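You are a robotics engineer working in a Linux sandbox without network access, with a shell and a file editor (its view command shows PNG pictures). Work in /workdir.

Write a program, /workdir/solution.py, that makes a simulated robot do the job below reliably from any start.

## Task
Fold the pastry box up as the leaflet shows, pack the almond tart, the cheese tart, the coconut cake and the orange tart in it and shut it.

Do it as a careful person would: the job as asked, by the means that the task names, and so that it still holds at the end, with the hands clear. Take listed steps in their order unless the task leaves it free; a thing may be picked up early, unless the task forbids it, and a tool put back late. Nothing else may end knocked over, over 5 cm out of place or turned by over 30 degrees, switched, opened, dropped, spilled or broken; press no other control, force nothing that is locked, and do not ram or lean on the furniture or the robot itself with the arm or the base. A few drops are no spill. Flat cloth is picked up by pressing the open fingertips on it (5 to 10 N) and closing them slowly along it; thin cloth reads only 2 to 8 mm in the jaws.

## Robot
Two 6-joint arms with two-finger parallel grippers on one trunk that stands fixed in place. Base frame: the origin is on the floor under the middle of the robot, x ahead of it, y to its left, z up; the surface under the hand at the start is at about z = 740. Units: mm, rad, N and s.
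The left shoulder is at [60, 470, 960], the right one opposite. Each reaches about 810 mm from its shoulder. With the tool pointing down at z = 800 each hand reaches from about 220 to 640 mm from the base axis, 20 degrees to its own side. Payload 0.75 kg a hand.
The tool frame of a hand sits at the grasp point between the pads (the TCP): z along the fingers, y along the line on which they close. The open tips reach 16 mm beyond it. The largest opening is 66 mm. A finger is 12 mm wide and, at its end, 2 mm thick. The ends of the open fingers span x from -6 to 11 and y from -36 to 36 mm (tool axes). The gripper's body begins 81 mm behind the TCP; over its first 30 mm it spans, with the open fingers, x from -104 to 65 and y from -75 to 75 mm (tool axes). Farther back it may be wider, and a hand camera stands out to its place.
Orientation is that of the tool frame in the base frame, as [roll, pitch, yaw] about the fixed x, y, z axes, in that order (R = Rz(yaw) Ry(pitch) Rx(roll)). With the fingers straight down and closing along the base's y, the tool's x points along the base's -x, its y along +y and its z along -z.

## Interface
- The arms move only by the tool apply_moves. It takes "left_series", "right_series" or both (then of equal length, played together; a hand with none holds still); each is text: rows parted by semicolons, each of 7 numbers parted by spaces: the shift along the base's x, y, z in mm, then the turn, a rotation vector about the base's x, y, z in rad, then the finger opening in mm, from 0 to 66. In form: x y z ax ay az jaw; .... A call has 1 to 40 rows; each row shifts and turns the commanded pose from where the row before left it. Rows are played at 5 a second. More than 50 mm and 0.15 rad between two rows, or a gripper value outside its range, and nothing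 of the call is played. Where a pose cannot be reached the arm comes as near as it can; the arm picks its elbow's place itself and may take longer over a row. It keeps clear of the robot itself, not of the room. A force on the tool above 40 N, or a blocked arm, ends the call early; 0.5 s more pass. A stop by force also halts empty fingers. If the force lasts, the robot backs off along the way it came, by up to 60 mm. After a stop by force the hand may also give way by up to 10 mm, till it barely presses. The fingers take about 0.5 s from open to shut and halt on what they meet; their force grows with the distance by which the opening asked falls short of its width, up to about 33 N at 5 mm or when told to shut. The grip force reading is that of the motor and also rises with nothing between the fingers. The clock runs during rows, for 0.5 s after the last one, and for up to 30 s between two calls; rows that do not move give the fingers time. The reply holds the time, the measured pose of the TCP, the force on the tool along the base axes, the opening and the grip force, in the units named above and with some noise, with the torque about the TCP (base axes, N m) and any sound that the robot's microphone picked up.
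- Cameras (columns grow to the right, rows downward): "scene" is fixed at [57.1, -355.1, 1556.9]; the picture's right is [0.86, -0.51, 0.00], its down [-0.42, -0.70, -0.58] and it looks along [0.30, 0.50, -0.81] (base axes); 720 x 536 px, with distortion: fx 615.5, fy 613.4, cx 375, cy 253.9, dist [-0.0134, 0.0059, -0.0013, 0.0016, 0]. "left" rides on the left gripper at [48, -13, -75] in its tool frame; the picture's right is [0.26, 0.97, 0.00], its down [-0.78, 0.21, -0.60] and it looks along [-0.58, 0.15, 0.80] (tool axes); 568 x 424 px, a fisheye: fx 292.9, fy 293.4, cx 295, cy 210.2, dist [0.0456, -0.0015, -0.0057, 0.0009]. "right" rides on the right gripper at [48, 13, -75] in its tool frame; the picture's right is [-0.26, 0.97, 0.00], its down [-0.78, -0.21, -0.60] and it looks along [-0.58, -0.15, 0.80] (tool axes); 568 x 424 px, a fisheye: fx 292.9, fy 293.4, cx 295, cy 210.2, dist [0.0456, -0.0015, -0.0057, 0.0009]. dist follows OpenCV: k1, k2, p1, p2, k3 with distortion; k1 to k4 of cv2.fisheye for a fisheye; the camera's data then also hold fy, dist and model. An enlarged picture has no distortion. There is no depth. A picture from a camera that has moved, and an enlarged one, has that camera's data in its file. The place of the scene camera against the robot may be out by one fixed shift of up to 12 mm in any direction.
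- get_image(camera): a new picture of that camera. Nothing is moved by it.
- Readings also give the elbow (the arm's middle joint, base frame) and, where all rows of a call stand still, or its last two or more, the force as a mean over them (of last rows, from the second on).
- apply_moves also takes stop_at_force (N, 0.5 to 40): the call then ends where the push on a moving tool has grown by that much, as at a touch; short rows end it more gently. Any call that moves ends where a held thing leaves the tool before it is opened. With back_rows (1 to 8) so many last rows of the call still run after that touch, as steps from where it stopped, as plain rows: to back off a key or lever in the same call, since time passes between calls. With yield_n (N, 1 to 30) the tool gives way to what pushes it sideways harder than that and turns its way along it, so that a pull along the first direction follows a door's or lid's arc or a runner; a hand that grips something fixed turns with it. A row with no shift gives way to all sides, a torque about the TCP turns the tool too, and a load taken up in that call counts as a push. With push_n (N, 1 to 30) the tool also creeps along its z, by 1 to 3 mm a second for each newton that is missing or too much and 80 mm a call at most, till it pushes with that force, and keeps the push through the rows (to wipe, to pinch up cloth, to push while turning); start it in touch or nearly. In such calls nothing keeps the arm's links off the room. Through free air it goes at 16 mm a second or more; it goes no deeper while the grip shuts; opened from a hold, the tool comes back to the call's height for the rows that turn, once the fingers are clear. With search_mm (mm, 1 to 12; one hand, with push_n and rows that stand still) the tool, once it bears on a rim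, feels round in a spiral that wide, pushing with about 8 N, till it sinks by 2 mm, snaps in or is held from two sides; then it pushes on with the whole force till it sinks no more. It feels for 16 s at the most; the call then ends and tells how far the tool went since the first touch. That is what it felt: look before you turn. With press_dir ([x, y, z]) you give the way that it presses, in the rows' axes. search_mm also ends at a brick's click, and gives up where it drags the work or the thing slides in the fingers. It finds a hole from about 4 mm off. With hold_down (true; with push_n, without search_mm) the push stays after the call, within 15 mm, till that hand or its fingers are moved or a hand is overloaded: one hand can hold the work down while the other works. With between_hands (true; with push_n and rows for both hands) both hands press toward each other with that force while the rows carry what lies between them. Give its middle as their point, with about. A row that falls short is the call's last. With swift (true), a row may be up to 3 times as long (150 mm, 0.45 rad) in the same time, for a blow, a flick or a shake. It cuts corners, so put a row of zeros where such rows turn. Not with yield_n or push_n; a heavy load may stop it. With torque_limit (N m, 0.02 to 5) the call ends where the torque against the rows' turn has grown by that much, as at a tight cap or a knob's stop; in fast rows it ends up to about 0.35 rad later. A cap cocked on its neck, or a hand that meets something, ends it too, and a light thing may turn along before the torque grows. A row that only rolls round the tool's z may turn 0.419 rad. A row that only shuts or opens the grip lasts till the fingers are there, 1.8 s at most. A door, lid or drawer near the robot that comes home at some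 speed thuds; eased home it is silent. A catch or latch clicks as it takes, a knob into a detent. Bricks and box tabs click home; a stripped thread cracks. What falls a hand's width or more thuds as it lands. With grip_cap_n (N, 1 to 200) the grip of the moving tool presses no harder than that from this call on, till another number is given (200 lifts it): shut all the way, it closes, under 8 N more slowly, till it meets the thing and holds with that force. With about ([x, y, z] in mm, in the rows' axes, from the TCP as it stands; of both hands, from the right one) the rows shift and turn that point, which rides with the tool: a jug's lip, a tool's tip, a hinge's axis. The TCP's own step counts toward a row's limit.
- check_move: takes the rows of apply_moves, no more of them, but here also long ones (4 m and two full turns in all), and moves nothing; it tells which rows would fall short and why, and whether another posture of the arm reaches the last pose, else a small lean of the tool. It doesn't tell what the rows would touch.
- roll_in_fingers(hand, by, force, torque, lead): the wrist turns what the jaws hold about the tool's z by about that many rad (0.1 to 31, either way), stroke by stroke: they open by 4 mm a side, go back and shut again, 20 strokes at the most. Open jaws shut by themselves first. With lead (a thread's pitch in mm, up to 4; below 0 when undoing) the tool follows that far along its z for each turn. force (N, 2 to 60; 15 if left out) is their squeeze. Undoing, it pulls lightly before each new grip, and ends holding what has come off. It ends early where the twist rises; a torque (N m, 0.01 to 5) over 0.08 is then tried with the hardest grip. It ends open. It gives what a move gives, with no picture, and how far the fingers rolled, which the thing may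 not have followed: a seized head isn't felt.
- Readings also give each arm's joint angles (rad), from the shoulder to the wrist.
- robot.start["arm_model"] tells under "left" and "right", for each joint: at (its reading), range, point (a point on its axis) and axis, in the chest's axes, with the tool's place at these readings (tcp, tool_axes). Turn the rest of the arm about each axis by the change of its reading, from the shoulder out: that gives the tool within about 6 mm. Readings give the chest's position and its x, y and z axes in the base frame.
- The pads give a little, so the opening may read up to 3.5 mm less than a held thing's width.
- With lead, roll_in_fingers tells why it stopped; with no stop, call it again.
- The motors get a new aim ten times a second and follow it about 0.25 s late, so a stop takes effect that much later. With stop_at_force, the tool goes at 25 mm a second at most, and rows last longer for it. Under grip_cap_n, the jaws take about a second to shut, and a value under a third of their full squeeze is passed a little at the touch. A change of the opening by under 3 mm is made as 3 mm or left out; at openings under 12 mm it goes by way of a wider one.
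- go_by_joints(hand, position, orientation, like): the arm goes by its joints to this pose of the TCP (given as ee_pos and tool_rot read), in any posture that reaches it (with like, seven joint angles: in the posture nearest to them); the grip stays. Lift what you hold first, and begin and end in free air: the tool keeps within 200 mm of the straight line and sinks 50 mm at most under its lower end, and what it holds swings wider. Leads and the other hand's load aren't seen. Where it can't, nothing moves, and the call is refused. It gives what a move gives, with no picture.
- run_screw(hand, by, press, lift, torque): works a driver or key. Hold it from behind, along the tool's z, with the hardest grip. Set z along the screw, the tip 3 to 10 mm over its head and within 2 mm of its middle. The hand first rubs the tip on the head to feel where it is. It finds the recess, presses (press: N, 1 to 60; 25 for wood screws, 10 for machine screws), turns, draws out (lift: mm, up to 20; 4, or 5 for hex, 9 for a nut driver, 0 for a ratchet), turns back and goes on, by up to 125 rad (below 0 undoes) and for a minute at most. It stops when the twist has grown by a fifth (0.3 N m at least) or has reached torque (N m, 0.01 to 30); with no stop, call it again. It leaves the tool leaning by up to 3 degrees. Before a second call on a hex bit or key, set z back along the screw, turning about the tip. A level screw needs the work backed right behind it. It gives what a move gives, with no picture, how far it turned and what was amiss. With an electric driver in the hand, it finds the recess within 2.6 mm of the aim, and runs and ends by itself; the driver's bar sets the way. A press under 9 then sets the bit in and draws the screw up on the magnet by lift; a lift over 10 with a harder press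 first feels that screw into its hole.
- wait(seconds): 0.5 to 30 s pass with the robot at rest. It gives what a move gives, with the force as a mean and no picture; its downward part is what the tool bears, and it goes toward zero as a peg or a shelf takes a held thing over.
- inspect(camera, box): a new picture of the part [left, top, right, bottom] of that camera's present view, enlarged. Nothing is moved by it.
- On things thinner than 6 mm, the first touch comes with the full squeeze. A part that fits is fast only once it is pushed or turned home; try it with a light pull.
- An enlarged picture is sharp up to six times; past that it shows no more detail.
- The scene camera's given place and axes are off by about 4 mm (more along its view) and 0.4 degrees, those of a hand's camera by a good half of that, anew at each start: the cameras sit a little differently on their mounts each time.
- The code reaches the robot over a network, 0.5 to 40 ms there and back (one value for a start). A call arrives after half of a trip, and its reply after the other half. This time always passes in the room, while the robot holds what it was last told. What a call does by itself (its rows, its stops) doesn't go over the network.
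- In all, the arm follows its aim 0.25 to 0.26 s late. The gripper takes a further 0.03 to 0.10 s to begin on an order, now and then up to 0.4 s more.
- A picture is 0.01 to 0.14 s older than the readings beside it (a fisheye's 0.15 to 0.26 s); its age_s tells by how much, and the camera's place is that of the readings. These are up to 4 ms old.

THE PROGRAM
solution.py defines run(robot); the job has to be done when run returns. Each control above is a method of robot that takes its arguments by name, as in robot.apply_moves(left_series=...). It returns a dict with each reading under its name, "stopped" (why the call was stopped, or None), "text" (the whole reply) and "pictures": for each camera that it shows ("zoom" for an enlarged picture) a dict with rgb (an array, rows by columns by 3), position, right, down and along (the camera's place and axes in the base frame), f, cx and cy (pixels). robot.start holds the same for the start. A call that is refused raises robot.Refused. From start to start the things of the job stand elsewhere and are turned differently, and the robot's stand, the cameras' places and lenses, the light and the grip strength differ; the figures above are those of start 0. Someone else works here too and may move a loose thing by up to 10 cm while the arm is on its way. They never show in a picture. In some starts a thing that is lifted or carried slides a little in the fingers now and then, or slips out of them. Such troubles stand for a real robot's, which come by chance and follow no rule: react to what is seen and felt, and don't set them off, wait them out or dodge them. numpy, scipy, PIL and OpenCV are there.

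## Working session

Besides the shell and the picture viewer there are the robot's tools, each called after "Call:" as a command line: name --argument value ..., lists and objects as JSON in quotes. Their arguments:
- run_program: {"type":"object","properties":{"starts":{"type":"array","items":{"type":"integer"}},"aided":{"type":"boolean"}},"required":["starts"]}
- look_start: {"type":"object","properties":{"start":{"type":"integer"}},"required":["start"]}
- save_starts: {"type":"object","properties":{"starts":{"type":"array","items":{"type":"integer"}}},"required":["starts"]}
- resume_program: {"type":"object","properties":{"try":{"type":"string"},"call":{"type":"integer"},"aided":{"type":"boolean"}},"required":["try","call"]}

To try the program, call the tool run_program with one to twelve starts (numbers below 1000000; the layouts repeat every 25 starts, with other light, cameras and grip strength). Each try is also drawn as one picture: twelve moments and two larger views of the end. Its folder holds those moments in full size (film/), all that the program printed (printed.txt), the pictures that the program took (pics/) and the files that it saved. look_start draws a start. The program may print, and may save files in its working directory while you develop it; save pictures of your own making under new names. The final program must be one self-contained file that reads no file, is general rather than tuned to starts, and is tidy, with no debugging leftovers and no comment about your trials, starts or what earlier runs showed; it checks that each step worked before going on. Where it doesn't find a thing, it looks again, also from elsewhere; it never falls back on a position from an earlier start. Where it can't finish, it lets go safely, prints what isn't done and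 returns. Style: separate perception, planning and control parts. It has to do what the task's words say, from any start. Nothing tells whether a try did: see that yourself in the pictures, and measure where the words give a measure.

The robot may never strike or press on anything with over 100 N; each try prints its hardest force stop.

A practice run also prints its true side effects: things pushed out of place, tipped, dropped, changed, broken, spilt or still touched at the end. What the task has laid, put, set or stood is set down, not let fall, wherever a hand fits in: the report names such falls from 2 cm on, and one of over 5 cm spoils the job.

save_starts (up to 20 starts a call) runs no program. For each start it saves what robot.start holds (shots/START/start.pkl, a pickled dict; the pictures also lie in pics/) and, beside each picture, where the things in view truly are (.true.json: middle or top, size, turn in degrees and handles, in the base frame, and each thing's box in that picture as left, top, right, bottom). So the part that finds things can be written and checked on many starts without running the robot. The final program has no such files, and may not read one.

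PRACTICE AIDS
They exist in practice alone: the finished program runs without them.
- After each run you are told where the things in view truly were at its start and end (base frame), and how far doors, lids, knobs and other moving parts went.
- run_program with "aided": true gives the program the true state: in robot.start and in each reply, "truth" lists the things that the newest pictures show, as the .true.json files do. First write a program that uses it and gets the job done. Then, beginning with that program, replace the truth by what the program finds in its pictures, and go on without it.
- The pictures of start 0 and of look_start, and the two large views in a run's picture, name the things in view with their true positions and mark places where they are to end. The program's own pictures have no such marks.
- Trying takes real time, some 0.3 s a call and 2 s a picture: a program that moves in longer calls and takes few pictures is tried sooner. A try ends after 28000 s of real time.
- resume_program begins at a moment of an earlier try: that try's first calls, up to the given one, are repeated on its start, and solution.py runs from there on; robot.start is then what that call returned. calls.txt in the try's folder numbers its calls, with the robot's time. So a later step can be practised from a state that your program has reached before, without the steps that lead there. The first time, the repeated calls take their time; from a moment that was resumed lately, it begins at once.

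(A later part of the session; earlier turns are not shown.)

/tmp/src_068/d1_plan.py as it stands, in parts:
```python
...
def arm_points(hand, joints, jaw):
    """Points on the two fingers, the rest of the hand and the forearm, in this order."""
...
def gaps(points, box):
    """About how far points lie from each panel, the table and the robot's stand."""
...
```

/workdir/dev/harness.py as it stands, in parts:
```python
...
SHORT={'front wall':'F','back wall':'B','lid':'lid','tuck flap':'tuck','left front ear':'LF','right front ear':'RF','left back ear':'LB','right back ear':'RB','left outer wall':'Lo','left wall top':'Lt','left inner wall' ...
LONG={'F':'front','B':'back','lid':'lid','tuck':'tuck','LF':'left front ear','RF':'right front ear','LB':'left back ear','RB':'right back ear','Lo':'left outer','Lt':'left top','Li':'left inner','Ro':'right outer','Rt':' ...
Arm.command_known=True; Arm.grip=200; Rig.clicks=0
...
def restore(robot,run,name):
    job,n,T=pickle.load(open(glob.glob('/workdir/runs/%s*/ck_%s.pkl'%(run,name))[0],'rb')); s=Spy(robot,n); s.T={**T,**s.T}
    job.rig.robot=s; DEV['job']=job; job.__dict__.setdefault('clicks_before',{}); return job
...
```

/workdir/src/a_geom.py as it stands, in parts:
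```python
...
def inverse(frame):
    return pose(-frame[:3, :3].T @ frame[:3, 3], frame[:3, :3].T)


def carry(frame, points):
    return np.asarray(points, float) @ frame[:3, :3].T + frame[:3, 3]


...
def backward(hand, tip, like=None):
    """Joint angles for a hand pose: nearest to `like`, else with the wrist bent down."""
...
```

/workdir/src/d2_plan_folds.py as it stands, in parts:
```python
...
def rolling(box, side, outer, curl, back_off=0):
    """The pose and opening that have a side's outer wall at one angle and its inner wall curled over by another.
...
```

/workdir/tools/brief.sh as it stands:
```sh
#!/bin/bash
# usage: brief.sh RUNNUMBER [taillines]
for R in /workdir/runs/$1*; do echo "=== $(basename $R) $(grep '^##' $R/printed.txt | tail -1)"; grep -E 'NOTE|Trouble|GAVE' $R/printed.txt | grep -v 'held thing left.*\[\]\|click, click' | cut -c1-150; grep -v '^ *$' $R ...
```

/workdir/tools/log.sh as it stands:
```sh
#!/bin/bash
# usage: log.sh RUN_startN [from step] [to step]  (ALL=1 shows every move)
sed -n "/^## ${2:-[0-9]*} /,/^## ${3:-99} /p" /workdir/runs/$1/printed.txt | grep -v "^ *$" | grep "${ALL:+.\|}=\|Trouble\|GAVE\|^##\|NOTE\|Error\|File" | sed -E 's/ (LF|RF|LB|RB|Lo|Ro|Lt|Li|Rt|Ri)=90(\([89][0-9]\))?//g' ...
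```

Call:
run_program --starts '[1,4,5,8,10,11,12,13]' --aided true

```text
start 1: the program ran to its end; ended at 1260 s after 694 calls; force stops 1, the hardest at 67 N; side effects: none; picture: runs/073_start1/film.png
truly, at the start (base frame, mm): pastry box middle [311.0, 190.0, 741.0], turned -53.0 degrees; almond tart middle [358.0, -209.0, 755.0], turned 111.0 degrees; pastry box inside top [314.0, 192.0, 743.0], turned -53.0 degrees; cheese tart middle [443.0, -177.0, 755.0], turned 151.0 degrees; coconut cake middle [323.0, -116.0, 755.0], turned -169.0 degrees; orange tart middle [407.0, -83.0, 755.0], turned -129.0 degrees; red staff t-shirt middle [388.0, -387.0, 784.0], its own corners (two of the hem, then the upper outer ends) [[379.0, -293.0, 744.0], [407.0, -397.0, 742.0], [258.0, -306.0, 752.0], [447.0, -317.0, 741.0]], the middle of its top edge [355.0, -498.0, 745.0], 12% lying open; small baking tray middle [383.0, -146.0, 745.0], turned 21.0 degrees; pastry box front wall middle [234.0, 132.0, 741.0], turned to 0.0 degrees (shut 90.0, open 0.0); pastry box right front ear middle [306.0, 36.0, 741.0], turned to -0.0 degrees (shut 90.0, open 0.0); pastry box right outer wall middle [386.0, 90.0, 741.0], turned to 0.0 degrees (shut 90.0, open 0.0); pastry box right wall top middle [406.0, 63.0, 741.0], turned to 0.0 degrees (shut 90.0, open 0.0); pastry box right inner wall middle [426.0, 37.0, 741.0], turned to 0.0 degrees (shut 90.0, open 0.0); pastry box left front ear middle [163.0, 228.0, 741.0], turned to -0.0 degrees (shut 90.0, open 0.0); pastry box back wall middle [389.0, 248.0, 741.0], turned to -0.0 degrees (shut 90.0, open 0.0); pastry box left outer wall middle [237.0, 289.0, 741.0], turned to 0.0 degrees (shut 90.0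, open 0.0)
truly, at the end (base frame, mm): pastry box middle [318.0, 86.0, 741.0], turned 0.0 degrees; pastry box inside top [318.0, 90.0, 743.0], turned 0.0 degrees; cheese tart middle [281.0, 118.0, 754.0], turned 175.0 degrees; coconut cake middle [348.0, 57.0, 754.0], turned -132.0 degrees; red staff t-shirt middle [388.0, -387.0, 784.0], its own corners (two of the hem, then the upper outer ends) [[379.0, -293.0, 744.0], [407.0, -397.0, 742.0], [258.0, -306.0, 752.0], [447.0, -317.0, 741.0]], the middle of its top edge [355.0, -498.0, 745.0], 12% lying open; small baking tray middle [383.0, -147.0, 745.0], turned 21.0 degrees
truly, parts that move: pastry box front wall turns from 90 (shut) to 0 (open) degrees: 0 at the start, 0 to 145.8 on the way, 89.1 at the end; pastry box right front ear turns from 90 (shut) to 0 (open) degrees: -0 at the start, -22.1 to 150.6 on the way, 89.6 at the end; pastry box right outer wall turns from 90 (shut) to 0 (open) degrees: 0 at the start, -2.6 to 90.4 on the way, 89.6 at the end; pastry box right wall top turns from 90 (shut) to 0 (open) degrees: 0 at the start, -0.2 to 99 on the way, 93.1 at the end; pastry box right inner wall turns from 90 (shut) to 0 (open) degrees: 0 at the start, 0 to 106.6 on the way, 86.2 at the end; pastry box left front ear turns from 90 (shut) to 0 (open) degrees: -0 at the start, -23.8 to 148.5 on the way, 89.6 at the end; pastry box back wall turns from 90 (shut) to 0 (open) degrees: -0 at the start, -0.1 to 155 on the way, 91.2 at the end; pastry box left outer wall turns from 90 (shut) to 0 (open) degrees: 0 at the start, 0 to 90.4 on the way, 89.6 at the end

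start 4: the program ran to its end; ended at 1110 s after 594 calls; force stops 0; side effects: none; picture: runs/073_start4/film.png
truly, at the start (base frame, mm): pastry box middle [392.0, 252.0, 741.0], turned -56.0 degrees; almond tart middle [464.0, -199.0, 755.0], turned 134.0 degrees; pastry box inside top [396.0, 254.0, 743.0], turned -56.0 degrees; cheese tart middle [528.0, -137.0, 755.0], turned 174.0 degrees; coconut cake middle [394.0, -128.0, 755.0], turned -146.0 degrees; orange tart middle [458.0, -65.0, 755.0], turned -106.0 degrees; small baking tray middle [461.0, -132.0, 745.0], turned 44.0 degrees; pastry box front wall middle [312.0, 198.0, 741.0], turned to 0.0 degrees (shut 90.0, open 0.0); pastry box right front ear middle [379.0, 99.0, 741.0], turned to -0.0 degrees (shut 90.0, open 0.0); pastry box right outer wall middle [461.0, 149.0, 741.0], turned to 0.0 degrees (shut 90.0, open 0.0); pastry box right wall top middle [480.0, 120.0, 741.0], turned to 0.0 degrees (shut 90.0, open 0.0); pastry box right inner wall middle [498.0, 93.0, 741.0], turned to 0.0 degrees (shut 90.0, open 0.0); pastry box back wall middle [473.0, 306.0, 741.0], turned to -0.0 degrees (shut 90.0, open 0.0); pastry box right back ear middle [538.0, 205.0, 741.0], turned to 0.0 degrees (shut 90.0, open 0.0); pastry box left front ear middle [246.0, 299.0, 741.0], turned to -0.0 degrees (shut 90.0, open 0.0); pastry box left outer wall middle [324.0, 355.0, 741.0], turned to 0.0 degrees (shut 90.0, open 0.0)
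truly, at the end (base frame, mm): pastry box middle [333.0, 100.0, 741.0], turned -25.0 degrees; almond tart middle [353.0, 65.0, 754.0], turned 160.0 degrees; pastry box inside top [335.0, 104.0, 743.0], turned -25.0 degrees; orange tart middle [318.0, 143.0, 754.0], turned -95.0 degrees; red staff t-shirt middle [438.0, -387.0, 784.0], its own corners (two of the hem, then the upper outer ends) [[429.0, -293.0, 744.0], [457.0, -397.0, 742.0], [308.0, -306.0, 752.0], [497.0, -317.0, 741.0]], the middle of its top edge [405.0, -498.0, 745.0], 12% lying open
truly, parts that move: pastry box front wall turns from 90 (shut) to 0 (open) degrees: 0 at the start, 0 to 148 on the way, 89.2 at the end; pastry box right front ear turns from 90 (shut) to 0 (open) degrees: -0 at the start, -27.8 to 147.6 on the way, 89.6 at the end; pastry box right outer wall turns from 90 (shut) to 0 (open) degrees: 0 at the start, -0.2 to 90.4 on the way, 89.6 at the end; pastry box right wall top turns from 90 (shut) to 0 (open) degrees: 0 at the start, -0.6 to 98.5 on the way, 92.8 at the end; pastry box right inner wall turns from 90 (shut) to 0 (open) degrees: 0 at the start, 0 to 110.3 on the way, 86.6 at the end; pastry box back wall turns from 90 (shut) to 0 (open) degrees: -0 at the start, -0.6 to 147.9 on the way, 91.2 at the end; pastry box right back ear turns from 90 (shut) to 0 (open) degrees: 0 at the start, -27.8 to 144.4 on the way, 89.6 at the end; pastry box left front ear turns from 90 (shut) to 0 (open) degrees: -0 at the start, -28.2 to 144.8 on the way, 89.6 at the end

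start 5: the program ran to its end; ended at 1112 s after 600 calls; force stops 0; side effects: none; picture: runs/073_start5/film.png
truly, at the start (base frame, mm): pastry box middle [391.0, 218.0, 741.0], turned -63.0 degrees; almond tart middle [354.0, -67.0, 755.0], turned -24.0 degrees; pastry box inside top [394.0, 219.0, 743.0], turned -63.0 degrees; cheese tart middle [318.0, -149.0, 755.0], turned 16.0 degrees; coconut cake middle [446.0, -107.0, 755.0], turned 56.0 degrees; orange tart middle [409.0, -189.0, 755.0], turned 96.0 degrees; small baking tray middle [382.0, -128.0, 745.0], turned -114.0 degrees; pastry box front wall middle [304.0, 174.0, 741.0], turned to 0.0 degrees (shut 90.0, open 0.0); pastry box right front ear middle [359.0, 67.0, 741.0], turned to -0.0 degrees (shut 90.0, open 0.0); pastry box right outer wall middle [447.0, 107.0, 741.0], turned to 0.0 degrees (shut 90.0, open 0.0); pastry box right wall top middle [462.0, 77.0, 741.0], turned to 0.0 degrees (shut 90.0, open 0.0); pastry box right inner wall middle [477.0, 47.0, 741.0], turned to 0.0 degrees (shut 90.0, open 0.0); pastry box left front ear middle [251.0, 281.0, 741.0], turned to -0.0 degrees (shut 90.0, open 0.0); pastry box left outer wall middle [335.0, 328.0, 741.0], turned to 0.0 degrees (shut 90.0, open 0.0); pastry box back wall middle [478.0, 261.0, 741.0], turned to -0.0 degrees (shut 90.0, open 0.0); pastry box right back ear middle [530.0, 154.0, 741.0], turned to 0.0 degrees (shut 90.0, open 0.0)
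truly, at the end (base frame, mm): pastry box middle [320.0, 103.0, 741.0], turned -19.0 degrees; almond tart middle [297.0, 142.0, 754.0], turned -37.0 degrees; pastry box inside top [321.0, 106.0, 743.0], turned -19.0 degrees; cheese tart middle [280.0, 87.0, 754.0], turned 43.0 degrees; coconut cake middle [358.0, 123.0, 754.0], turned 30.0 degrees; red staff t-shirt middle [438.0, -387.0, 784.0], its own corners (two of the hem, then the upper outer ends) [[429.0, -293.0, 744.0], [457.0, -397.0, 742.0], [308.0, -306.0, 752.0], [497.0, -317.0, 741.0]], the middle of its top edge [405.0, -498.0, 745.0], 12% lying open
truly, parts that move: pastry box front wall turns from 90 (shut) to 0 (open) degrees: 0 at the start, 0 to 149.5 on the way, 89.1 at the end; pastry box right front ear turns from 90 (shut) to 0 (open) degrees: -0 at the start, -33.2 to 147.8 on the way, 89.6 at the end; pastry box right outer wall turns from 90 (shut) to 0 (open) degrees: 0 at the start, -0.5 to 90.4 on the way, 89.6 at the end; pastry box right wall top turns from 90 (shut) to 0 (open) degrees: 0 at the start, -0.2 to 99.3 on the way, 93.4 at the end; pastry box right inner wall turns from 90 (shut) to 0 (open) degrees: 0 at the start, 0 to 110.3 on the way, 85.9 at the end; pastry box left front ear turns from 90 (shut) to 0 (open) degrees: -0 at the start, -34.2 to 149.7 on the way, 89.6 at the end; pastry box left outer wall turns from 90 (shut) to 0 (open) degrees: 0 at the start, 0 to 90.4 on the way, 89.6 at the end; pastry box back wall turns from 90 (shut) to 0 (open) degrees: -0 at the start, -0.4 to 152.9 on the way, 91.2 at the end

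start 8: the program ran to its end; ended at 1126 s after 602 calls; force stops 0; side effects: none; picture: runs/073_start8/film.png
truly, at the start (base frame, mm): pastry box middle [317.0, 289.0, 741.0], turned -72.0 degrees; almond tart middle [282.0, -31.0, 755.0], turned 2.0 degrees; pastry box inside top [321.0, 290.0, 743.0], turned -72.0 degrees; cheese tart middle [284.0, -121.0, 755.0], turned 42.0 degrees; coconut cake middle [382.0, -28.0, 755.0], turned 82.0 degrees; orange tart middle [384.0, -118.0, 755.0], turned 122.0 degrees; small baking tray middle [333.0, -74.0, 745.0], turned -88.0 degrees; pastry box back wall middle [410.0, 319.0, 741.0], turned to -0.0 degrees (shut 90.0, open 0.0); pastry box right back ear middle [446.0, 205.0, 741.0], turned to 0.0 degrees (shut 90.0, open 0.0); pastry box right outer wall middle [356.0, 171.0, 741.0], turned to 0.0 degrees (shut 90.0, open 0.0); pastry box left back ear middle [371.0, 432.0, 741.0], turned to 0.0 degrees (shut 90.0, open 0.0); pastry box lid middle [500.0, 348.0, 741.0], turned to 0.0 degrees (shut 90.0, open 0.0); pastry box left outer wall middle [279.0, 407.0, 741.0], turned to 0.0 degrees (shut 90.0, open 0.0); pastry box front wall middle [225.0, 259.0, 741.0], turned to 0.0 degrees (shut 90.0, open 0.0); pastry box right wall top middle [366.0, 139.0, 741.0], turned to 0.0 degrees (shut 90.0, open 0.0); pastry box right lid wing middle [535.0, 249.0, 741.0], turned to 0.0 degrees (shut 90.0, open 0.0)
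truly, at the end (base frame, mm): pastry box middle [304.0, 108.0, 741.0], turned -2.0 degrees; almond tart middle [274.0, 143.0, 754.0], turned -4.0 degrees; pastry box inside top [305.0, 112.0, 743.0], turned -2.0 degrees; cheese tart middle [269.0, 81.0, 754.0], turned 60.0 degrees; coconut cake middle [338.0, 142.0, 754.0], turned 64.0 degrees; red staff t-shirt middle [388.0, -337.0, 784.0], its own corners (two of the hem, then the upper outer ends) [[379.0, -243.0, 744.0], [407.0, -347.0, 742.0], [258.0, -256.0, 752.0], [447.0, -267.0, 741.0]], the middle of its top edge [355.0, -448.0, 745.0], 12% lying open
truly, parts that move: pastry box back wall turns from 90 (shut) to 0 (open) degrees: -0 at the start, -0 to 148.5 on the way, 91.1 at the end; pastry box right back ear turns from 90 (shut) to 0 (open) degrees: 0 at the start, -29.6 to 143.2 on the way, 89.6 at the end; pastry box right outer wall turns from 90 (shut) to 0 (open) degrees: 0 at the start, -0.7 to 90.4 on the way, 89.6 at the end; pastry box left back ear turns from 90 (shut) to 0 (open) degrees: 0 at the start, -30.6 to 151.4 on the way, 89.6 at the end; pastry box lid turns from 90 (shut) to 0 (open) degrees: 0 at the start, -33.8 to 91 on the way, 91 at the end; pastry box left outer wall turns from 90 (shut) to 0 (open) degrees: 0 at the start, 0 to 90.4 on the way, 89.6 at the end; pastry box front wall turns from 90 (shut) to 0 (open) degrees: 0 at the start, 0 to 151.3 on the way, 89.3 at the end; pastry box right wall top turns from 90 (shut) to 0 (open) degrees: 0 at the start, -0.2 to 99.4 on the way, 93.1 at the end

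start 10: the program ran to its end; ended at 1176 s after 620 calls; force stops 0; side effects: none; picture: runs/073_start10/film.png
truly, at the start (base frame, mm): pastry box middle [317.0, 126.0, 741.0], turned -70.0 degrees; almond tart middle [247.0, -181.0, 755.0], turned 12.0 degrees; pastry box inside top [320.0, 127.0, 743.0], turned -70.0 degrees; cheese tart middle [265.0, -269.0, 755.0], turned 52.0 degrees; coconut cake middle [345.0, -160.0, 755.0], turned 92.0 degrees; orange tart middle [363.0, -248.0, 755.0], turned 132.0 degrees; pastry box right outer wall middle [359.0, 9.0, 741.0], turned to 0.0 degrees (shut 90.0, open 0.0); pastry box right wall top middle [370.0, -23.0, 741.0], turned to 0.0 degrees (shut 90.0, open 0.0); pastry box right back ear middle [447.0, 45.0, 741.0], turned to 0.0 degrees (shut 90.0, open 0.0); pastry box back wall middle [408.0, 158.0, 741.0], turned to -0.0 degrees (shut 90.0, open 0.0); red staff t-shirt middle [388.0, -437.0, 784.0], its own corners (two of the hem, then the upper outer ends) [[379.0, -343.0, 744.0], [407.0, -447.0, 742.0], [258.0, -356.0, 752.0], [447.0, -367.0, 741.0]], the middle of its top edge [355.0, -548.0, 745.0], 12% lying open; pastry box right front ear middle [267.0, -20.0, 741.0], turned to -0.0 degrees (shut 90.0, open 0.0); pastry box front wall middle [226.0, 93.0, 741.0], turned to 0.0 degrees (shut 90.0, open 0.0); pastry box right inner wall middle [381.0, -54.0, 741.0], turned to 0.0 degrees (shut 90.0, open 0.0); small baking tray middle [305.0, -215.0, 745.0], turned -78.0 degrees; pastry box left outer wall middle [275.0, 242.0, 741.0], turned to 0.0 degrees (shut 90.0, open 0.0)
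truly, at the end (base frame, mm): pastry box middle [326.0, 68.0, 741.0], turned 0.0 degrees; almond tart middle [357.0, 46.0, 754.0], turned -83.0 degrees; pastry box inside top [326.0, 72.0, 743.0], turned 0.0 degrees; cheese tart middle [294.0, 47.0, 754.0], turned 14.0 degrees; coconut cake middle [359.0, 107.0, 754.0], turned 81.0 degrees; red staff t-shirt middle [388.0, -437.0, 784.0], its own corners (two of the hem, then the upper outer ends) [[379.0, -343.0, 744.0], [407.0, -447.0, 742.0], [258.0, -356.0, 752.0], [447.0, -367.0, 741.0]], the middle of its top edge [355.0, -548.0, 745.0], 12% lying open; small baking tray middle [305.0, -215.0, 745.0], turned -78.0 degrees
truly, parts that move: pastry box right outer wall turns from 90 (shut) to 0 (open) degrees: 0 at the start, 0 to 90.4 on the way, 89.6 at the end; pastry box right wall top turns from 90 (shut) to 0 (open) degrees: 0 at the start, -0.2 to 99.3 on the way, 93 at the end; pastry box right back ear turns from 90 (shut) to 0 (open) degrees: 0 at the start, -27.8 to 148.6 on the way, 89.6 at the end; pastry box back wall turns from 90 (shut) to 0 (open) degrees: -0 at the start, -0 to 148 on the way, 91.3 at the end; pastry box right front ear turns from 90 (shut) to 0 (open) degrees: -0 at the start, -27.8 to 147.3 on the way, 89.6 at the end; pastry box front wall turns from 90 (shut) to 0 (open) degrees: 0 at the start, 0 to 148 on the way, 89.1 at the end; pastry box right inner wall turns from 90 (shut) to 0 (open) degrees: 0 at the start, -0.1 to 109.9 on the way, 86.3 at the end; pastry box left outer wall turns from 90 (shut) to 0 (open) degrees: 0 at the start, -0.1 to 90.4 on the way, 89.6 at the end

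start 11: the program ran to its end; ended at 606 s after 346 calls; force stops 4, the hardest at 56 N; side effects: none; picture: runs/073_start11/film.png
truly, at the start (base frame, mm): pastry box middle [394.0, 248.0, 741.0], turned -79.0 degrees; almond tart middle [399.0, -73.0, 755.0], turned -7.0 degrees; pastry box inside top [398.0, 249.0, 743.0], turned -79.0 degrees; cheese tart middle [388.0, -163.0, 755.0], turned 33.0 degrees; coconut cake middle [498.0, -85.0, 755.0], turned 73.0 degrees; orange tart middle [487.0, -175.0, 755.0], turned 113.0 degrees; small baking tray middle [443.0, -124.0, 745.0], turned -97.0 degrees; red staff t-shirt middle [438.0, -387.0, 784.0], its own corners (two of the hem, then the upper outer ends) [[429.0, -293.0, 744.0], [457.0, -397.0, 742.0], [308.0, -306.0, 752.0], [497.0, -317.0, 741.0]], the middle of its top edge [405.0, -498.0, 745.0], 12% lying open; pastry box right inner wall middle [429.0, 61.0, 741.0], turned to 0.0 degrees (shut 90.0, open 0.0); pastry box right front ear middle [322.0, 113.0, 741.0], turned to -0.0 degrees (shut 90.0, open 0.0); pastry box front wall middle [299.0, 231.0, 741.0], turned to 0.0 degrees (shut 90.0, open 0.0); pastry box right outer wall middle [417.0, 127.0, 741.0], turned to 0.0 degrees (shut 90.0, open 0.0); pastry box right wall top middle [423.0, 93.0, 741.0], turned to 0.0 degrees (shut 90.0, open 0.0); pastry box right back ear middle [510.0, 148.0, 741.0], turned to 0.0 degrees (shut 90.0, open 0.0); pastry box left front ear middle [278.0, 349.0, 741.0], turned to -0.0 degrees (shut 90.0, open 0.0); pastry box back wall middle [490.0, 266.0, 741.0], turned to -0.0 degrees (shut 90.0, open 0.0)
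truly, at the end (base frame, mm): pastry box middle [408.0, 231.0, 741.0], turned -100.0 degrees; almond tart middle [399.0, -73.0, 755.0], turned -7.0 degrees; pastry box inside top [412.0, 231.0, 743.0], turned -100.0 degrees; cheese tart middle [388.0, -163.0, 755.0], turned 33.0 degrees; coconut cake middle [498.0, -85.0, 755.0], turned 73.0 degrees; orange tart middle [487.0, -175.0, 755.0], turned 113.0 degrees; pastry box left inner wall middle [427.0, 338.0, 800.0], turned to 62.1 degrees (shut 90.0, open 0.0); pastry box left front ear middle [387.0, 328.0, 772.0], turned to 88.0 degrees (shut 90.0, open 0.0); pastry box front wall middle [341.0, 243.0, 772.0], turned to 87.3 degrees (shut 90.0, open 0.0); pastry box left wall top middle [432.0, 367.0, 787.0], turned to 55.4 degrees (shut 90.0, open 0.0); pastry box left lid wing middle [501.0, 321.0, 869.0], turned to 1.2 degrees (shut 90.0, open 0.0); pastry box tuck flap middle [489.0, 217.0, 959.0], turned to 0.0 degrees (shut 90.0, open 0.0); pastry box left outer wall middle [429.0, 345.0, 762.0], turned to 43.0 degrees (shut 90.0, open 0.0); pastry box lid middle [483.0, 218.0, 867.0], turned to 0.3 degrees (shut 90.0, open 0.0); pastry box left back ear middle [463.0, 317.0, 773.0], turned to 82.8 degrees (shut 90.0, open 0.0); pastry box right front ear middle [313.0, 128.0, 770.0], turned to -14.9 degrees (shut 90.0, open 0.0)
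truly, parts that move: pastry box right inner wall turns from 90 (shut) to 0 (open) degrees: 0 at the start, 0 to 0.2 on the way, 0.1 at the end; pastry box right front ear turns from 90 (shut) to 0 (open) degrees: -0 at the start, -38.8 to 1.1 on the way, -14.9 at the end; pastry box front wall turns from 90 (shut) to 0 (open) degrees: 0 at the start, 0 to 150.8 on the way, 87.3 at the end; pastry box right outer wall turns from 90 (shut) to 0 (open) degrees: 0 at the start, -0.2 to 3.3 on the way, 0.7 at the end; pastry box right wall top turns from 90 (shut) to 0 (open) degrees: 0 at the start, -0.2 to 0 on the way, -0.2 at the end; pastry box right back ear turns from 90 (shut) to 0 (open) degrees: 0 at the start, -43.6 to 0.4 on the way, -16.6 at the end; pastry box left front ear turns from 90 (shut) to 0 (open) degrees: -0 at the start, -39.6 to 147.9 on the way, 88 at the end; pastry box back wall turns from 90 (shut) to 0 (open) degrees: -0 at the start, -0 to 151.9 on the way, 85.8 at the end

start 12: the program ran to its end; ended at 678 s after 382 calls; force stops 1, the hardest at 50 N; side effects: none; picture: runs/073_start12/film.png
truly, at the start (base frame, mm): pastry box middle [370.0, 218.0, 741.0], turned -67.0 degrees; almond tart middle [325.0, -68.0, 755.0], turned -4.0 degrees; pastry box inside top [374.0, 219.0, 743.0], turned -67.0 degrees; cheese tart middle [319.0, -157.0, 755.0], turned 36.0 degrees; coconut cake middle [425.0, -74.0, 755.0], turned 76.0 degrees; orange tart middle [419.0, -164.0, 755.0], turned 116.0 degrees; pastry box front wall middle [281.0, 180.0, 741.0], turned to 0.0 degrees (shut 90.0, open 0.0); small baking tray middle [372.0, -116.0, 745.0], turned -94.0 degrees; pastry box back wall middle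 [460.0, 255.0, 741.0], turned to -0.0 degrees (shut 90.0, open 0.0); pastry box right outer wall middle [418.0, 103.0, 741.0], turned to 0.0 degrees (shut 90.0, open 0.0); pastry box left outer wall middle [322.0, 332.0, 741.0], turned to 0.0 degrees (shut 90.0, open 0.0); pastry box right front ear middle [328.0, 70.0, 741.0], turned to -0.0 degrees (shut 90.0, open 0.0); pastry box right wall top middle [431.0, 72.0, 741.0], turned to 0.0 degrees (shut 90.0, open 0.0); pastry box right back ear middle [505.0, 144.0, 741.0], turned to 0.0 degrees (shut 90.0, open 0.0); pastry box left front ear middle [235.0, 291.0, 741.0], turned to -0.0 degrees (shut 90.0, open 0.0); pastry box left back ear middle [412.0, 365.0, 741.0], turned to 0.0 degrees (shut 90.0, open 0.0)
truly, at the end (base frame, mm): pastry box middle [373.0, 273.0, 741.0], turned -87.0 degrees; almond tart middle [325.0, -69.0, 755.0], turned -4.0 degrees; pastry box inside top [377.0, 273.0, 743.0], turned -87.0 degrees; cheese tart middle [319.0, -159.0, 755.0], turned 36.0 degrees; coconut cake middle [425.0, -76.0, 755.0], turned 76.0 degrees; orange tart middle [419.0, -165.0, 755.0], turned 116.0 degrees; pastry box left inner wall middle [367.0, 377.0, 807.0], turned to 65.8 degrees (shut 90.0, open 0.0); pastry box left wall top middle [366.0, 405.0, 792.0], turned to 40.9 degrees (shut 90.0, open 0.0); pastry box left front ear middle [328.0, 361.0, 774.0], turned to 88.4 degrees (shut 90.0, open 0.0); pastry box left lid wing middle [446.0, 382.0, 869.0], turned to 0.8 degrees (shut 90.0, open 0.0); pastry box left outer wall middle [367.0, 386.0, 765.0], turned to 50.7 degrees (shut 90.0, open 0.0); pastry box tuck flap middle [461.0, 278.0, 958.0], turned to -0.0 degrees (shut 90.0, open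 0.0); pastry box front wall middle [303.0, 269.0, 772.0], turned to 83.3 degrees (shut 90.0, open 0.0); pastry box left back ear middle [408.0, 366.0, 774.0], turned to 89.0 degrees (shut 90.0, open 0.0); pastry box lid middle [452.0, 277.0, 867.0], turned to 0.8 degrees (shut 90.0, open 0.0); pastry box back wall middle [443.0, 277.0, 772.0], turned to 83.7 degrees (shut 90.0, open 0.0)
truly, parts that move: pastry box front wall turns from 90 (shut) to 0 (open) degrees: 0 at the start, 0 to 152.7 on the way, 83.3 at the end; pastry box back wall turns from 90 (shut) to 0 (open) degrees: -0 at the start, -0.3 to 146.6 on the way, 83.7 at the end; pastry box right outer wall turns from 90 (shut) to 0 (open) degrees: 0 at the start, -4.1 to 1.4 on the way, 0.3 at the end; pastry box left outer wall turns from 90 (shut) to 0 (open) degrees: 0 at the start, 0 to 90.4 on the way, 50.7 at the end; pastry box right front ear turns from 90 (shut) to 0 (open) degrees: -0 at the start, -45.9 to 1 on the way, -18.5 at the end; pastry box right wall top turns from 90 (shut) to 0 (open) degrees: 0 at the start, -0.2 to 1.1 on the way, 0.2 at the end; pastry box right back ear turns from 90 (shut) to 0 (open) degrees: 0 at the start, -24.9 to 0.2 on the way, -10.4 at the end; pastry box left front ear turns from 90 (shut) to 0 (open) degrees: -0 at the start, -46.2 to 148.4 on the way, 88.4 at the end

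start 13: the program ran to its end; ended at 1140 s after 607 calls; force stops 0; side effects: none; picture: runs/073_start13/film.png
truly, at the start (base frame, mm): pastry box middle [298.0, 160.0, 741.0], turned -95.0 degrees; almond tart middle [342.0, -171.0, 755.0], turned -15.0 degrees; pastry box inside top [302.0, 160.0, 743.0], turned -95.0 degrees; cheese tart middle [318.0, -258.0, 755.0], turned 25.0 degrees; coconut cake middle [438.0, -198.0, 755.0], turned 65.0 degrees; orange tart middle [414.0, -285.0, 755.0], turned 105.0 degrees; pastry box right back ear middle [383.0, 33.0, 741.0], turned to 0.0 degrees (shut 90.0, open 0.0); pastry box right outer wall middle [287.0, 37.0, 741.0], turned to 0.0 degrees (shut 90.0, open 0.0); pastry box back wall middle [395.0, 152.0, 741.0], turned to -0.0 degrees (shut 90.0, open 0.0); pastry box right wall top middle [284.0, 3.0, 741.0], turned to 0.0 degrees (shut 90.0, open 0.0); red staff t-shirt middle [388.0, -487.0, 784.0], its own corners (two of the hem, then the upper outer ends) [[379.0, -393.0, 744.0], [407.0, -497.0, 742.0], [258.0, -406.0, 752.0], [447.0, -417.0, 741.0]], the middle of its top edge [355.0, -598.0, 745.0], 12% lying open; pastry box right inner wall middle [281.0, -30.0, 741.0], turned to 0.0 degrees (shut 90.0, open 0.0); pastry box right lid wing middle [482.0, 39.0, 741.0], turned to 0.0 degrees (shut 90.0, open 0.0); pastry box right front ear middle [192.0, 49.0, 741.0], turned to -0.0 degrees (shut 90.0, open 0.0); small baking tray middle [378.0, -228.0, 745.0], turned -105.0 degrees; pastry box lid middle [490.0, 144.0, 741.0], turned to 0.0 degrees (shut 90.0, open 0.0)
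truly, at the end (base frame, mm): pastry box middle [326.0, 61.0, 741.0], turned -1.0 degrees; almond tart middle [291.0, 95.0, 754.0], turned -2.0 degrees; pastry box inside top [326.0, 65.0, 743.0], turned -1.0 degrees; cheese tart middle [290.0, 37.0, 754.0], turned 40.0 degrees; coconut cake middle [357.0, 95.0, 754.0], turned 66.0 degrees; red staff t-shirt middle [388.0, -487.0, 784.0], its own corners (two of the hem, then the upper outer ends) [[379.0, -393.0, 744.0], [407.0, -497.0, 742.0], [258.0, -406.0, 752.0], [447.0, -417.0, 741.0]], the middle of its top edge [355.0, -598.0, 745.0], 12% lying open; small baking tray middle [378.0, -228.0, 745.0], turned -105.0 degrees
truly, parts that move: pastry box right back ear turns from 90 (shut) to 0 (open) degrees: 0 at the start, -49.6 to 146.5 on the way, 89.6 at the end; pastry box right outer wall turns from 90 (shut) to 0 (open) degrees: 0 at the start, -0.3 to 90.4 on the way, 89.6 at the end; pastry box back wall turns from 90 (shut) to 0 (open) degrees: -0 at the start, -0 to 153.5 on the way, 91.2 at the end; pastry box right wall top turns from 90 (shut) to 0 (open) degrees: 0 at the start, -0.2 to 99.3 on the way, 92.9 at the end; pastry box right inner wall turns from 90 (shut) to 0 (open) degrees: 0 at the start, 0 to 110.4 on the way, 86.4 at the end; pastry box right lid wing turns from 90 (shut) to 0 (open) degrees: 0 at the start, -1.1 to 160.2 on the way, 94.4 at the end; pastry box right front ear turns from 90 (shut) to 0 (open) degrees: -0 at the start, -37.5 to 148 on the way, 89.6 at the end; pastry box lid turns from 90 (shut) to 0 (open) degrees: 0 at the start, -34.6 to 90.8 on the way, 90.8 at the end
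```

```bash
cd /workdir; cp -r src bak/src_073; tools/brief.sh 073 0 | grep -v NOTE | cut -c1-130; for s in 11 12; do ALL=1 W=130 tools/log.sh 073_start$s 8 9 | sed 's/ R[FBoti]=[-0-9.()]*//g' | sed -n '2,31p' | awk '!/j[0-9.]* $/'; done
```

```text
=== 073_start1 ## 19 shutting the box
Trouble in bringing the flat box into reach: the crease of the left back ear stands at 3 degrees.
Trouble in folding the left side: the crease of the left outer stands at 25 degrees.
Trouble in folding the left side: a move ended early (stopped in row 3 (left hand): the force on the tool passed its limit at 67 N
=== 073_start10 ## 19 shutting the box
Trouble in folding the wings: a move ended early (stopped in row 1 (left hand): the arm was blocked; the commanded pose is now the
=== 073_start11 ## 8 folding the left side
Trouble in folding the left side: the crease of the left outer stands at 28 degrees.
Trouble in folding the left side: a move ended early (stopped in row 3 (left hand): the force on the tool passed its limit at 53 N
Trouble in folding the left side: a move ended early (stopped in row 3 (left hand): the force on the tool passed its limit at 56 N
Trouble in folding the left side: a move ended early (stopped in row 3 (left hand): the force on the tool passed its limit at 47 N
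Trouble in folding the left side: a move ended early (stopped in row 3 (left hand): the force on the tool passed its limit at 43 N
GAVE UP
=== 073_start12 ## 8 folding the left side
Trouble in folding the left side: the crease of the left outer stands at 33 degrees.
Trouble in folding the left side: a move ended early (stopped in row 3 (left hand): the force on the tool passed its limit at 50 N
Trouble in folding the left side: the fingers have missed the card.
Trouble in folding the left side: a move ended early (out of reach).
Trouble in folding the left side: the crease of the left outer stands at 51 degrees.
GAVE UP
=== 073_start13 ## 19 shutting the box
=== 073_start4 ## 19 shutting the box
=== 073_start5 ## 19 shutting the box
=== 073_start8 ## 19 shutting the box
  226 r [-68 -71 48] e[-1 1 2] F16 j2.6 box=(358,261,742,-8,0) F=89.4
  227 r [-71 -74 47] e[3 26 56] F34 j2.6 box=(355,262,742,-6,0) F=86.2
  229 r [-59 -74 65] e[0 -2 -1] F20 j2.6 box=(361,258,753,-8,8) F=89.9
  230 l [-35 182 28] e[2 5 -1] F13 j65.9 Lo=2.7
  231 r [-68 -76 46] e[6 25 55] F24 j2.6 box=(359,257,742,-9,0) F=87.3 Lo=7.5 Lt=3.8 Li=3.3
  232 l [-35 173 60] e[2 3 -0] F12 j65.9 Lo=17.0 Lt=9.1 Li=8.2
  233 l [-35 175 61] e[2 5 1] F9 j4.1 Lo=30.4 Lt=10.4 Li=9.4
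  235 l [-34 169 65] e[6 19 4] F15 j1.9 Lo=33.9
  236 l [-35 151 71] e[6 17 3] F15 j2.6 Lo=31.5 Lt=46.9 Li=7.2
  237 l [-42 132 67] e[-1 15 1] F15 j3.0 box=(356,256,746,-7,4) F=91.8 Lo=28.3 Lt=83.2 Li=2.6
  238 l [-36 146 57] e[-1 -12 -1] F10 j2.6 box=(358,254,746,-8,4) Lo=16.4 Lt=74.9 Li=12.3
  239 l [-34 143 48] e[2 -14 -1] F10 j3.0 Lo=8.9 Li=29.6
  240 l [-36 137 68] e[1 0 1] F12 j1.9 F=90.1 Lo=29.3 Lt=64.1 Li=17.6
  241 l [-37 118 86] e[0 2 -0] F9 j1.9 box=(358,255,744,-8,2) Lo=52.2 Lt=49.1 Li=12.2
  242 l [-41 169 109] e[3 2 -1] F7 j30.0 box=(357,255,742,-8,0) F=87.6 Lo=21.0 Lt=40.1
  244 l [-22 130 59] e[3 4 -1] F12 j48.1 Lo=54.7 Lt=60.3 Li=14.5
  245 l [-24 79 53] e[1 1 -0] F9 j54.4 LF=89.8 LB=92.3.2 Lt=62.0
  246 l [-23 74 40] e[2 1 -0] F5 j46.2 LB=94.2 Lt=85.8 Li=27.8
  call 247 NOTE stopped in row 10 (left hand): the held thing left the tool; the commanded pose is now the []
  249 l [-21 81 23] e[4 -0 6] F7 j27.0 B=86.2 LB=89.8 Lt=98.5 Li=56.4
  250 l [-23 88 29] e[2 -2 4] F13 j18.9 box=(356,254,746,-7,2) F=89.5 Lo=89.0 Lt=88.5 Li=76.0
  251 l [-24 89 32] e[1 -1 3] F14 j16.6 box=(356,254,748,-7,4) F=90.9 Lt=81.3 Li=86.4
  252 l [-24 89 35] e[1 -1 2] F14 j15.2 box=(356,255,750,-7,5) Lt=77.6 Li=92.1
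  253 l [-20 89 28] e[5 -1 6] F5 j15.9 box=(357,253,743,-8,1) F=88.0
  255 l [-21 88 24] e[4 -2 8] F11 j16.3 box=(356,253,741,-7,0)
  256 l [-22 86 22] e[3 -4 6] F5 j40.3 Li=75.5
  257 l [-23 92 34] e[2 2 2] F14 j8.5 box=(357,253,750,-8,5) F=91.4 Lt=69.3 Li=110.7
  258 l [-21 91 34] e[4 1 5] F6 j8.9
  221 r [-69 -71 44] e[-2 1 -2] F11 j2.4 box=(368,262,742,-9,0) B=79.3
  222 r [-72 -73 44] e[1 27 53] F22 j2.4 box=(365,262,742,-7,0) F=86.7
  224 l [85 163 177] e[1 3 -1] F15 j0.0 B=87.0
  226 r [-59 -72 66] e[0 -0 0] F20 j2.4 box=(373,260,754,-9,9) F=88.6
  227 l [-35 181 29] e[2 4 1] F13 j66.0 Lo=1.7
  228 r [-68 -75 43] e[5 26 52] F24 j2.4 box=(370,258,742,-8,0) Lo=6.6 Lt=3.3 Li=2.9
  229 l [-36 173 60] e[1 3 -0] F12 j66.0 Lo=16.2 Lt=8.4 Li=7.5
  230 l [-36 175 60] e[1 5 0] F8 j3.4 Lo=29.0 Lt=10.4 Li=9.4
  231 l [-36 174 60] e[1 4 0] F6 j1.9 box=(368,258,742,-8,0) Li=12.0
  232 l [-36 169 65] e[5 19 4] F15 j1.9 Lo=31.6 Lt=12.0
  233 l [-35 151 72] e[6 18 4] F14 j2.2 Lo=29.9 Lt=44.9 Li=8.5
  234 l [-42 131 66] e[-1 15 1] F16 j2.2 box=(367,257,745,-7,3) F=91.7 Lo=25.4 Lt=82.3 Li=3.9
  235 l [-34 144 58] e[1 -15 -1] F12 j2.6 box=(369,254,745,-9,3) Lo=13.8 Lt=75.6 Li=13.6
  236 l [-34 141 49] e[2 -17 -0] F12 j2.7 Lo=6.8 Lt=69.5 Li=36.9
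  237 l [-37 136 67] e[0 -1 -0] F13 j1.9 F=90.0 Lo=26.0 Lt=60.0 Li=24.8
  238 l [-38 120 84] e[-1 4 -2] F11 j1.9 box=(368,256,744,-8,2) Lo=46.7 Lt=49.9 Li=17.4
  239 l [-44 167 107] e[0 -0 -2] F9 j29.9 box=(368,255,742,-8,0) F=88.2 Lo=19.2 Lt=40.3 Li=15.8
  241 l [-22 131 60] e[3 5 0] F12 j47.8 Lo=44.2 Lt=63.9 Li=22.2
  242 l [-20 83 55] e[5 5 2] F12 j54.4 Lo=80.0 Li=23.7
  243 l [-23 73 43] e[2 -0 3] F3 j46.1 B=82.0.0 LB=95.0.4 Lt=71.4 Li=42.5
  244 l [-23 81 18] e[2 -1 1] F8 j26.0 LB=91.5 Li=89.8
  245 l [-27 90 19] e[-2 -0 -1] F13 j8.2 box=(367,257,742,-7,1) B=83.7 LB=89.6 Lt=68.8 Li=111.2
  248 l [-28 90 10] e[-3 -0 -1] F9 j9.5 Lt=70.1 Li=109.9
  249 l [-28 90 10] e[-3 -0 -1] F1 j39.6 Lo=88.8 Lt=65.9 Li=98.2
  250 l [-26 89 89] e[-1 -1 -0] F9 j39.4 LF=88.5 LB=87.8 Lo=51.1 Lt=41.1 Li=63.1
  256 LOOK 0.62 [364.9 237.5  -7.4] [367. 256.  -7.] F=90(88) B=74(84) lid=4(1) LF=89 Lo=33(51) Lt=40 Li=6
Trouble in folding the left side: the crease of the left outer stands at 33 degrees.
  257 r [-66 -48 51] e[1 6 10] F6 j32.3
```

```bash
cd /workdir && cat > tools/sides.py <<'E'
"""sides.py GLOB: the end of each side's first pinch, call by call: z jaw top/inner tilt"""
import sys,glob,re
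for d in sorted(sum([glob.glob('/workdir/runs/%s*'%g) for g in sys.argv[1].split(',')],[])):
    S={}; step=None; out=[]; on=False; mx=0
    for l in open(d+'/printed.txt'):
        if l.startswith('##'):
            if out: print(d[14:].replace('_start','/'),s,'mi%.0f'%mx,' '.join(out[:int(sys.argv[2]) if len(sys.argv)>2 else 9]))
            step=int(l.split()[1]); out=[]; on=False; s='L' if step==8 else 'R'; mx=0; rolled=False
        if 'LOOK' in l: continue
        for k,v in re.findall(r'(\w+)=([-0-9.]+)',l): S[k]=float(v)
        m=re.search(r'box=\(.*,(\d+)\)',l)
        if m: S['tilt']=int(m[1])
        if step not in (8,11): continue
        if 'click' in l and 'heard' in l: out.append('CLICK'); on=None
        if 'Trouble' in l and on is not None: out.append('TROUBLE'); on=None
        m=re.search(r' l \[\S+ \S+ (\S+)\].* j([0-9.]+)',l)
        if not m or on is None: continue
        rolled=rolled or S.get(s+'o',0)>70
        if not rolled: mx=max(mx,S.get(s+'i',0))
        if S.get(s+'t',0)+S.get(s+'i',0)>145: on=True
        if on: out.append('z%s,j%.0f,%.0f/%.0f%s'%(m[1],float(m[2]),S[s+'t'],S[s+'i'],'^%d'%S['tilt'] if S['tilt']>1 else ''))
    if out: print(d[14:].replace('_start','/'),s,'mi%.0f'%mx,' '.join(out[:16]))
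E
python3 tools/sides.py 068,072,073
```

```text
068/0 L mi34 z20,j26,99/60 z23,j8,71/109 z23,j8,71/109 CLICK
068/0 R mi37 z19,j27,99/58 z21,j8,70/110 z21,j8,70/110 z21,j8,72/108 z20,j9,79/101 z91,j40,79/100 CLICK
068/15 L mi35 z18,j27,98/59 z22,j10,69/110 z21,j9,77/103 CLICK
068/15 R mi37 z18,j26,99/58 z21,j8,72/108 CLICK
068/2 L mi32 z18,j26,98/62 z24,j8,69/111^2 z23,j8,69/111^2 z21,j8,71/109 z21,j8,71/109 z94,j40,75/104 CLICK
068/2 R mi37 z19,j26,99/60 z22,j9,70/110 z22,j9,70/110 z22,j9,70/110 CLICK
068/20 L mi39 z19,j26,99/60 z20,j8,72/108 CLICK
068/20 R mi36 z18,j27,99/59 z21,j8,73/108 z20,j9,77/103 CLICK
068/23 L mi41 z20,j26,99/60 z24,j8,70/110^2 z22,j8,70/110 z22,j8,72/108 CLICK
068/23 R mi37 z20,j26,99/58 z23,j8,70/110 CLICK
068/7 L mi34 z21,j26,99/60 z25,j9,72/108 z24,j8,72/108 z24,j9,76/105 CLICK
068/7 R mi33 z19,j26,99/59 z21,j8,70/110 z20,j9,80/100 CLICK
072/1 L mi45 TROUBLE
072/10 L mi0 TROUBLE
072/11 L mi29 TROUBLE
072/17 L mi36 z21,j26,98/60 z24,j8,72/108 CLICK
072/17 R mi41 z20,j27,99/58 z22,j8,70/110 z22,j8,70/110 z22,j8,70/110 z21,j9,74/106 z91,j40,76/104 CLICK
072/4 L mi33 z17,j28,98/59 z19,j8,69/111 z19,j8,69/111 CLICK
072/4 R mi32 z17,j26,99/59 z19,j8,70/110 CLICK
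072/5 L mi0 TROUBLE
072/6 L mi39 z19,j27,92/66 z21,j8,70/110 z19,j9,80/100 CLICK
072/6 R mi39 z18,j27,99/60 z20,j8,73/107 CLICK
072/8 L mi31 z19,j26,99/61 z23,j17,78/91^2 z25,j8,70/110^3 z21,j9,72/108 z21,j9,74/107 CLICK
072/8 R mi36 z18,j26,99/58 z22,j8,70/110 z20,j9,79/101 CLICK
073/1 L mi37 z18,j26,99/60 z23,j22,92/71^2 z26,j20,85/81^3 z29,j17,78/92^5 z19,j18,78/92 z15,j19,78/92 z13,j19,78/92 z12,j40,78/77 z31,j9,69/111^6
073/1 R mi35 z18,j26,99/60 z20,j9,74/107 z20,j9,74/107 CLICK
073/10 L mi32 z19,j27,98/59 z22,j19,85/81^3 z26,j8,70/110^3 z21,j9,79/102 CLICK
073/10 R mi32 z18,j25,99/60 z22,j8,70/110 z20,j9,79/101 CLICK
073/11 L mi30 z23,j27,98/56 z29,j19,88/76^2 z32,j17,81/86^4 z35,j15,78/92^5 z28,j16,78/92 z25,j16,78/92 z24,j16,78/92 z22,j40,78/76 z34,j8,69/111^5 z34,j9,69/111^5 z32,j10,69/111^4 z29,j10,69/111^4 z29,j40,69/81 z94,j40,55/62 TROUBLE
073/12 L mi37 z18,j26,71/90 z19,j8,69/111 z18,j9,69/111 z14,j10,69/111 z10,j10,70/110 z10,j40,66/98 z89,j39,41/63 TROUBLE
073/13 L mi31 z18,j27,99/60 z22,j8,71/110 z20,j8,71/110 z20,j8,72/108 CLICK
073/13 R mi33 z19,j25,99/60 z22,j8,70/110 z21,j8,70/110 z21,j8,70/110 z20,j9,79/101 CLICK
073/4 L mi32 z18,j27,98/60 z22,j8,71/109 z20,j9,76/104 CLICK
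073/4 R mi32 z17,j27,98/59 z20,j8,70/110 z20,j9,73/107 CLICK
073/5 L mi37 z18,j26,98/60 z23,j18,81/87^3 z24,j9,70/110^3 z21,j9,72/108 z20,j9,76/105 CLICK
073/5 R mi34 z18,j26,99/58 z20,j8,70/110 CLICK
073/8 L mi32 z19,j27,99/59 z22,j17,79/89 z25,j8,70/110 z21,j9,71/109 z20,j9,74/107 CLICK
073/8 R mi36 z20,j27,99/56 z23,j9,70/110 z22,j9,72/108 z22,j9,75/105 CLICK
```

```bash
cd /workdir
cat > /tmp/t6.py <<'E'
from harness import *
b=Box(368,260,-8,{'back':90,'front':89,'lid':1.5})
for a in ((64,62),(77,72),(86,88),(88,104),(88,120),(88,140),(89,160)):
    tip,j=rolling(b,'left',*a); q=backward('left',tip); P=arm_points('left',q,j); g=gaps(P,b)
    print(a,deg(q),{n:'%.0f'%g[NAMES.index(n)].min() for n in ('lid','tuck','left wing')}, carry(inverse(tip),P[g[NAMES.index('lid')].argmin()]))
import glob,re
for d in sorted(glob.glob('/workdir/runs/07[23]*')+glob.glob('/workdir/runs/068*')):
    t=open(d+'/printed.txt').read(); pre,t=t.split('## 8')[:2]; t=re.split('heard|Trouble',t)[0]
    o=[re.findall(r'[0-9] [lr] .* B=([0-9.]+)',pre)[-1]]
    for l in t.split('\n'):
        m=re.search(r' ([lr]) \[\S+ (\S+) (\S+)\].* B=([0-9.]+)',l)
        if m: o.append('%s%s,%s:%s'%m.groups())
    print(d[14:],' '.join(o))
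E
tools/py /tmp/t6.py
```

```text
(64, 62) [-17.1  23.2 134.5  67.2  57.3 -75. ] {'lid': '91', 'tuck': '103', 'left wing': '70'} [ -3.1 -25.7  -0. ]
(77, 72) [-12.3  22.  136.7  71.8  55.3 -75.2] {'lid': '86', 'tuck': '90', 'left wing': '44'} [ -3.1 -27.8  -0. ]
(86, 88) [ -5.3  20.  138.9  76.5  48.2 -74.9] {'lid': '65', 'tuck': '69', 'left wing': '15'} [-107.  -21.  -97.]
(88, 104) [  5.   13.4 140.4  70.5  32.  -62.7] {'lid': '33', 'tuck': '37', 'left wing': '7'} [-107.  -21.  -97.]
(88, 120) [ 15.6  10.7 139.8  46.2  18.6 -33.2] {'lid': '8', 'tuck': '19', 'left wing': '7'} [-107.  -21.  -97.]
(88, 140) [ 27.   12.6 137.2 -15.2  17.5  32.9] {'lid': '7', 'tuck': '16', 'left wing': '7'} [-107.   -10.5  -97. ]
(89, 160) [ 25.8  15.2 137.7 -17.5  14.3  34.3] {'lid': '8', 'tuck': '19', 'left wing': '8'} [-107.  -21.  -97.]
068_start0 83.2 r-73,51:79.4 l161,179:91.2 l72,42:86.4
068_start15 82.4 l160,178:89.3 l82,18:86.0
068_start2 81.8 l161,177:86.8 l73,40:83.3 l82,18:86.1
068_start20 87.6 r-71,44:84.3 l81,19:85.9
068_start23 84.4 r-71,47:82.1 l162,178:90.3 l81,20:86.3
068_start7 83.4 l159,179:91.9 l81,21:86.9
072_start1 84.0 r-72,44:82.1 l161,175:91.8 l78,23:88.2
072_start10 82.4
072_start11 82.6 l162,177:89.0
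072_start17 83.5 l161,178:90.6 l71,44:84.6 l81,21:85.9
072_start4 83.4 l161,176:88.7 l75,41:84.4 l82,17:85.9
072_start5 83.6
072_start6 82.4 l162,176:88.1 l71,42:82.7 l80,19:85.0
072_start8 85.1
073_start1 84.8 l163,176:91.9 l84,18:88.4 l89,29:86.4
073_start10 82.4 l162,177:88.2 l75,42:84.3 l83,19:86.0
073_start11 83.6 l81,23:86.2
073_start12 81.1 r-71,44:79.3 l163,177:87.0 l73,43:82.0 l90,19:83.7
073_start13 86.9 r-69,46:81.9 l162,176:91.6 l74,41:86.2
073_start4 82.0 l164,178:88.2 l76,42:84.2 l83,18:86.0
073_start5 86.0 r-70,45:82.5 l163,177:91.6 l74,42:85.0
073_start8 81.9 l162,176:88.7 l75,42:84.5 l82,19:86.0
```

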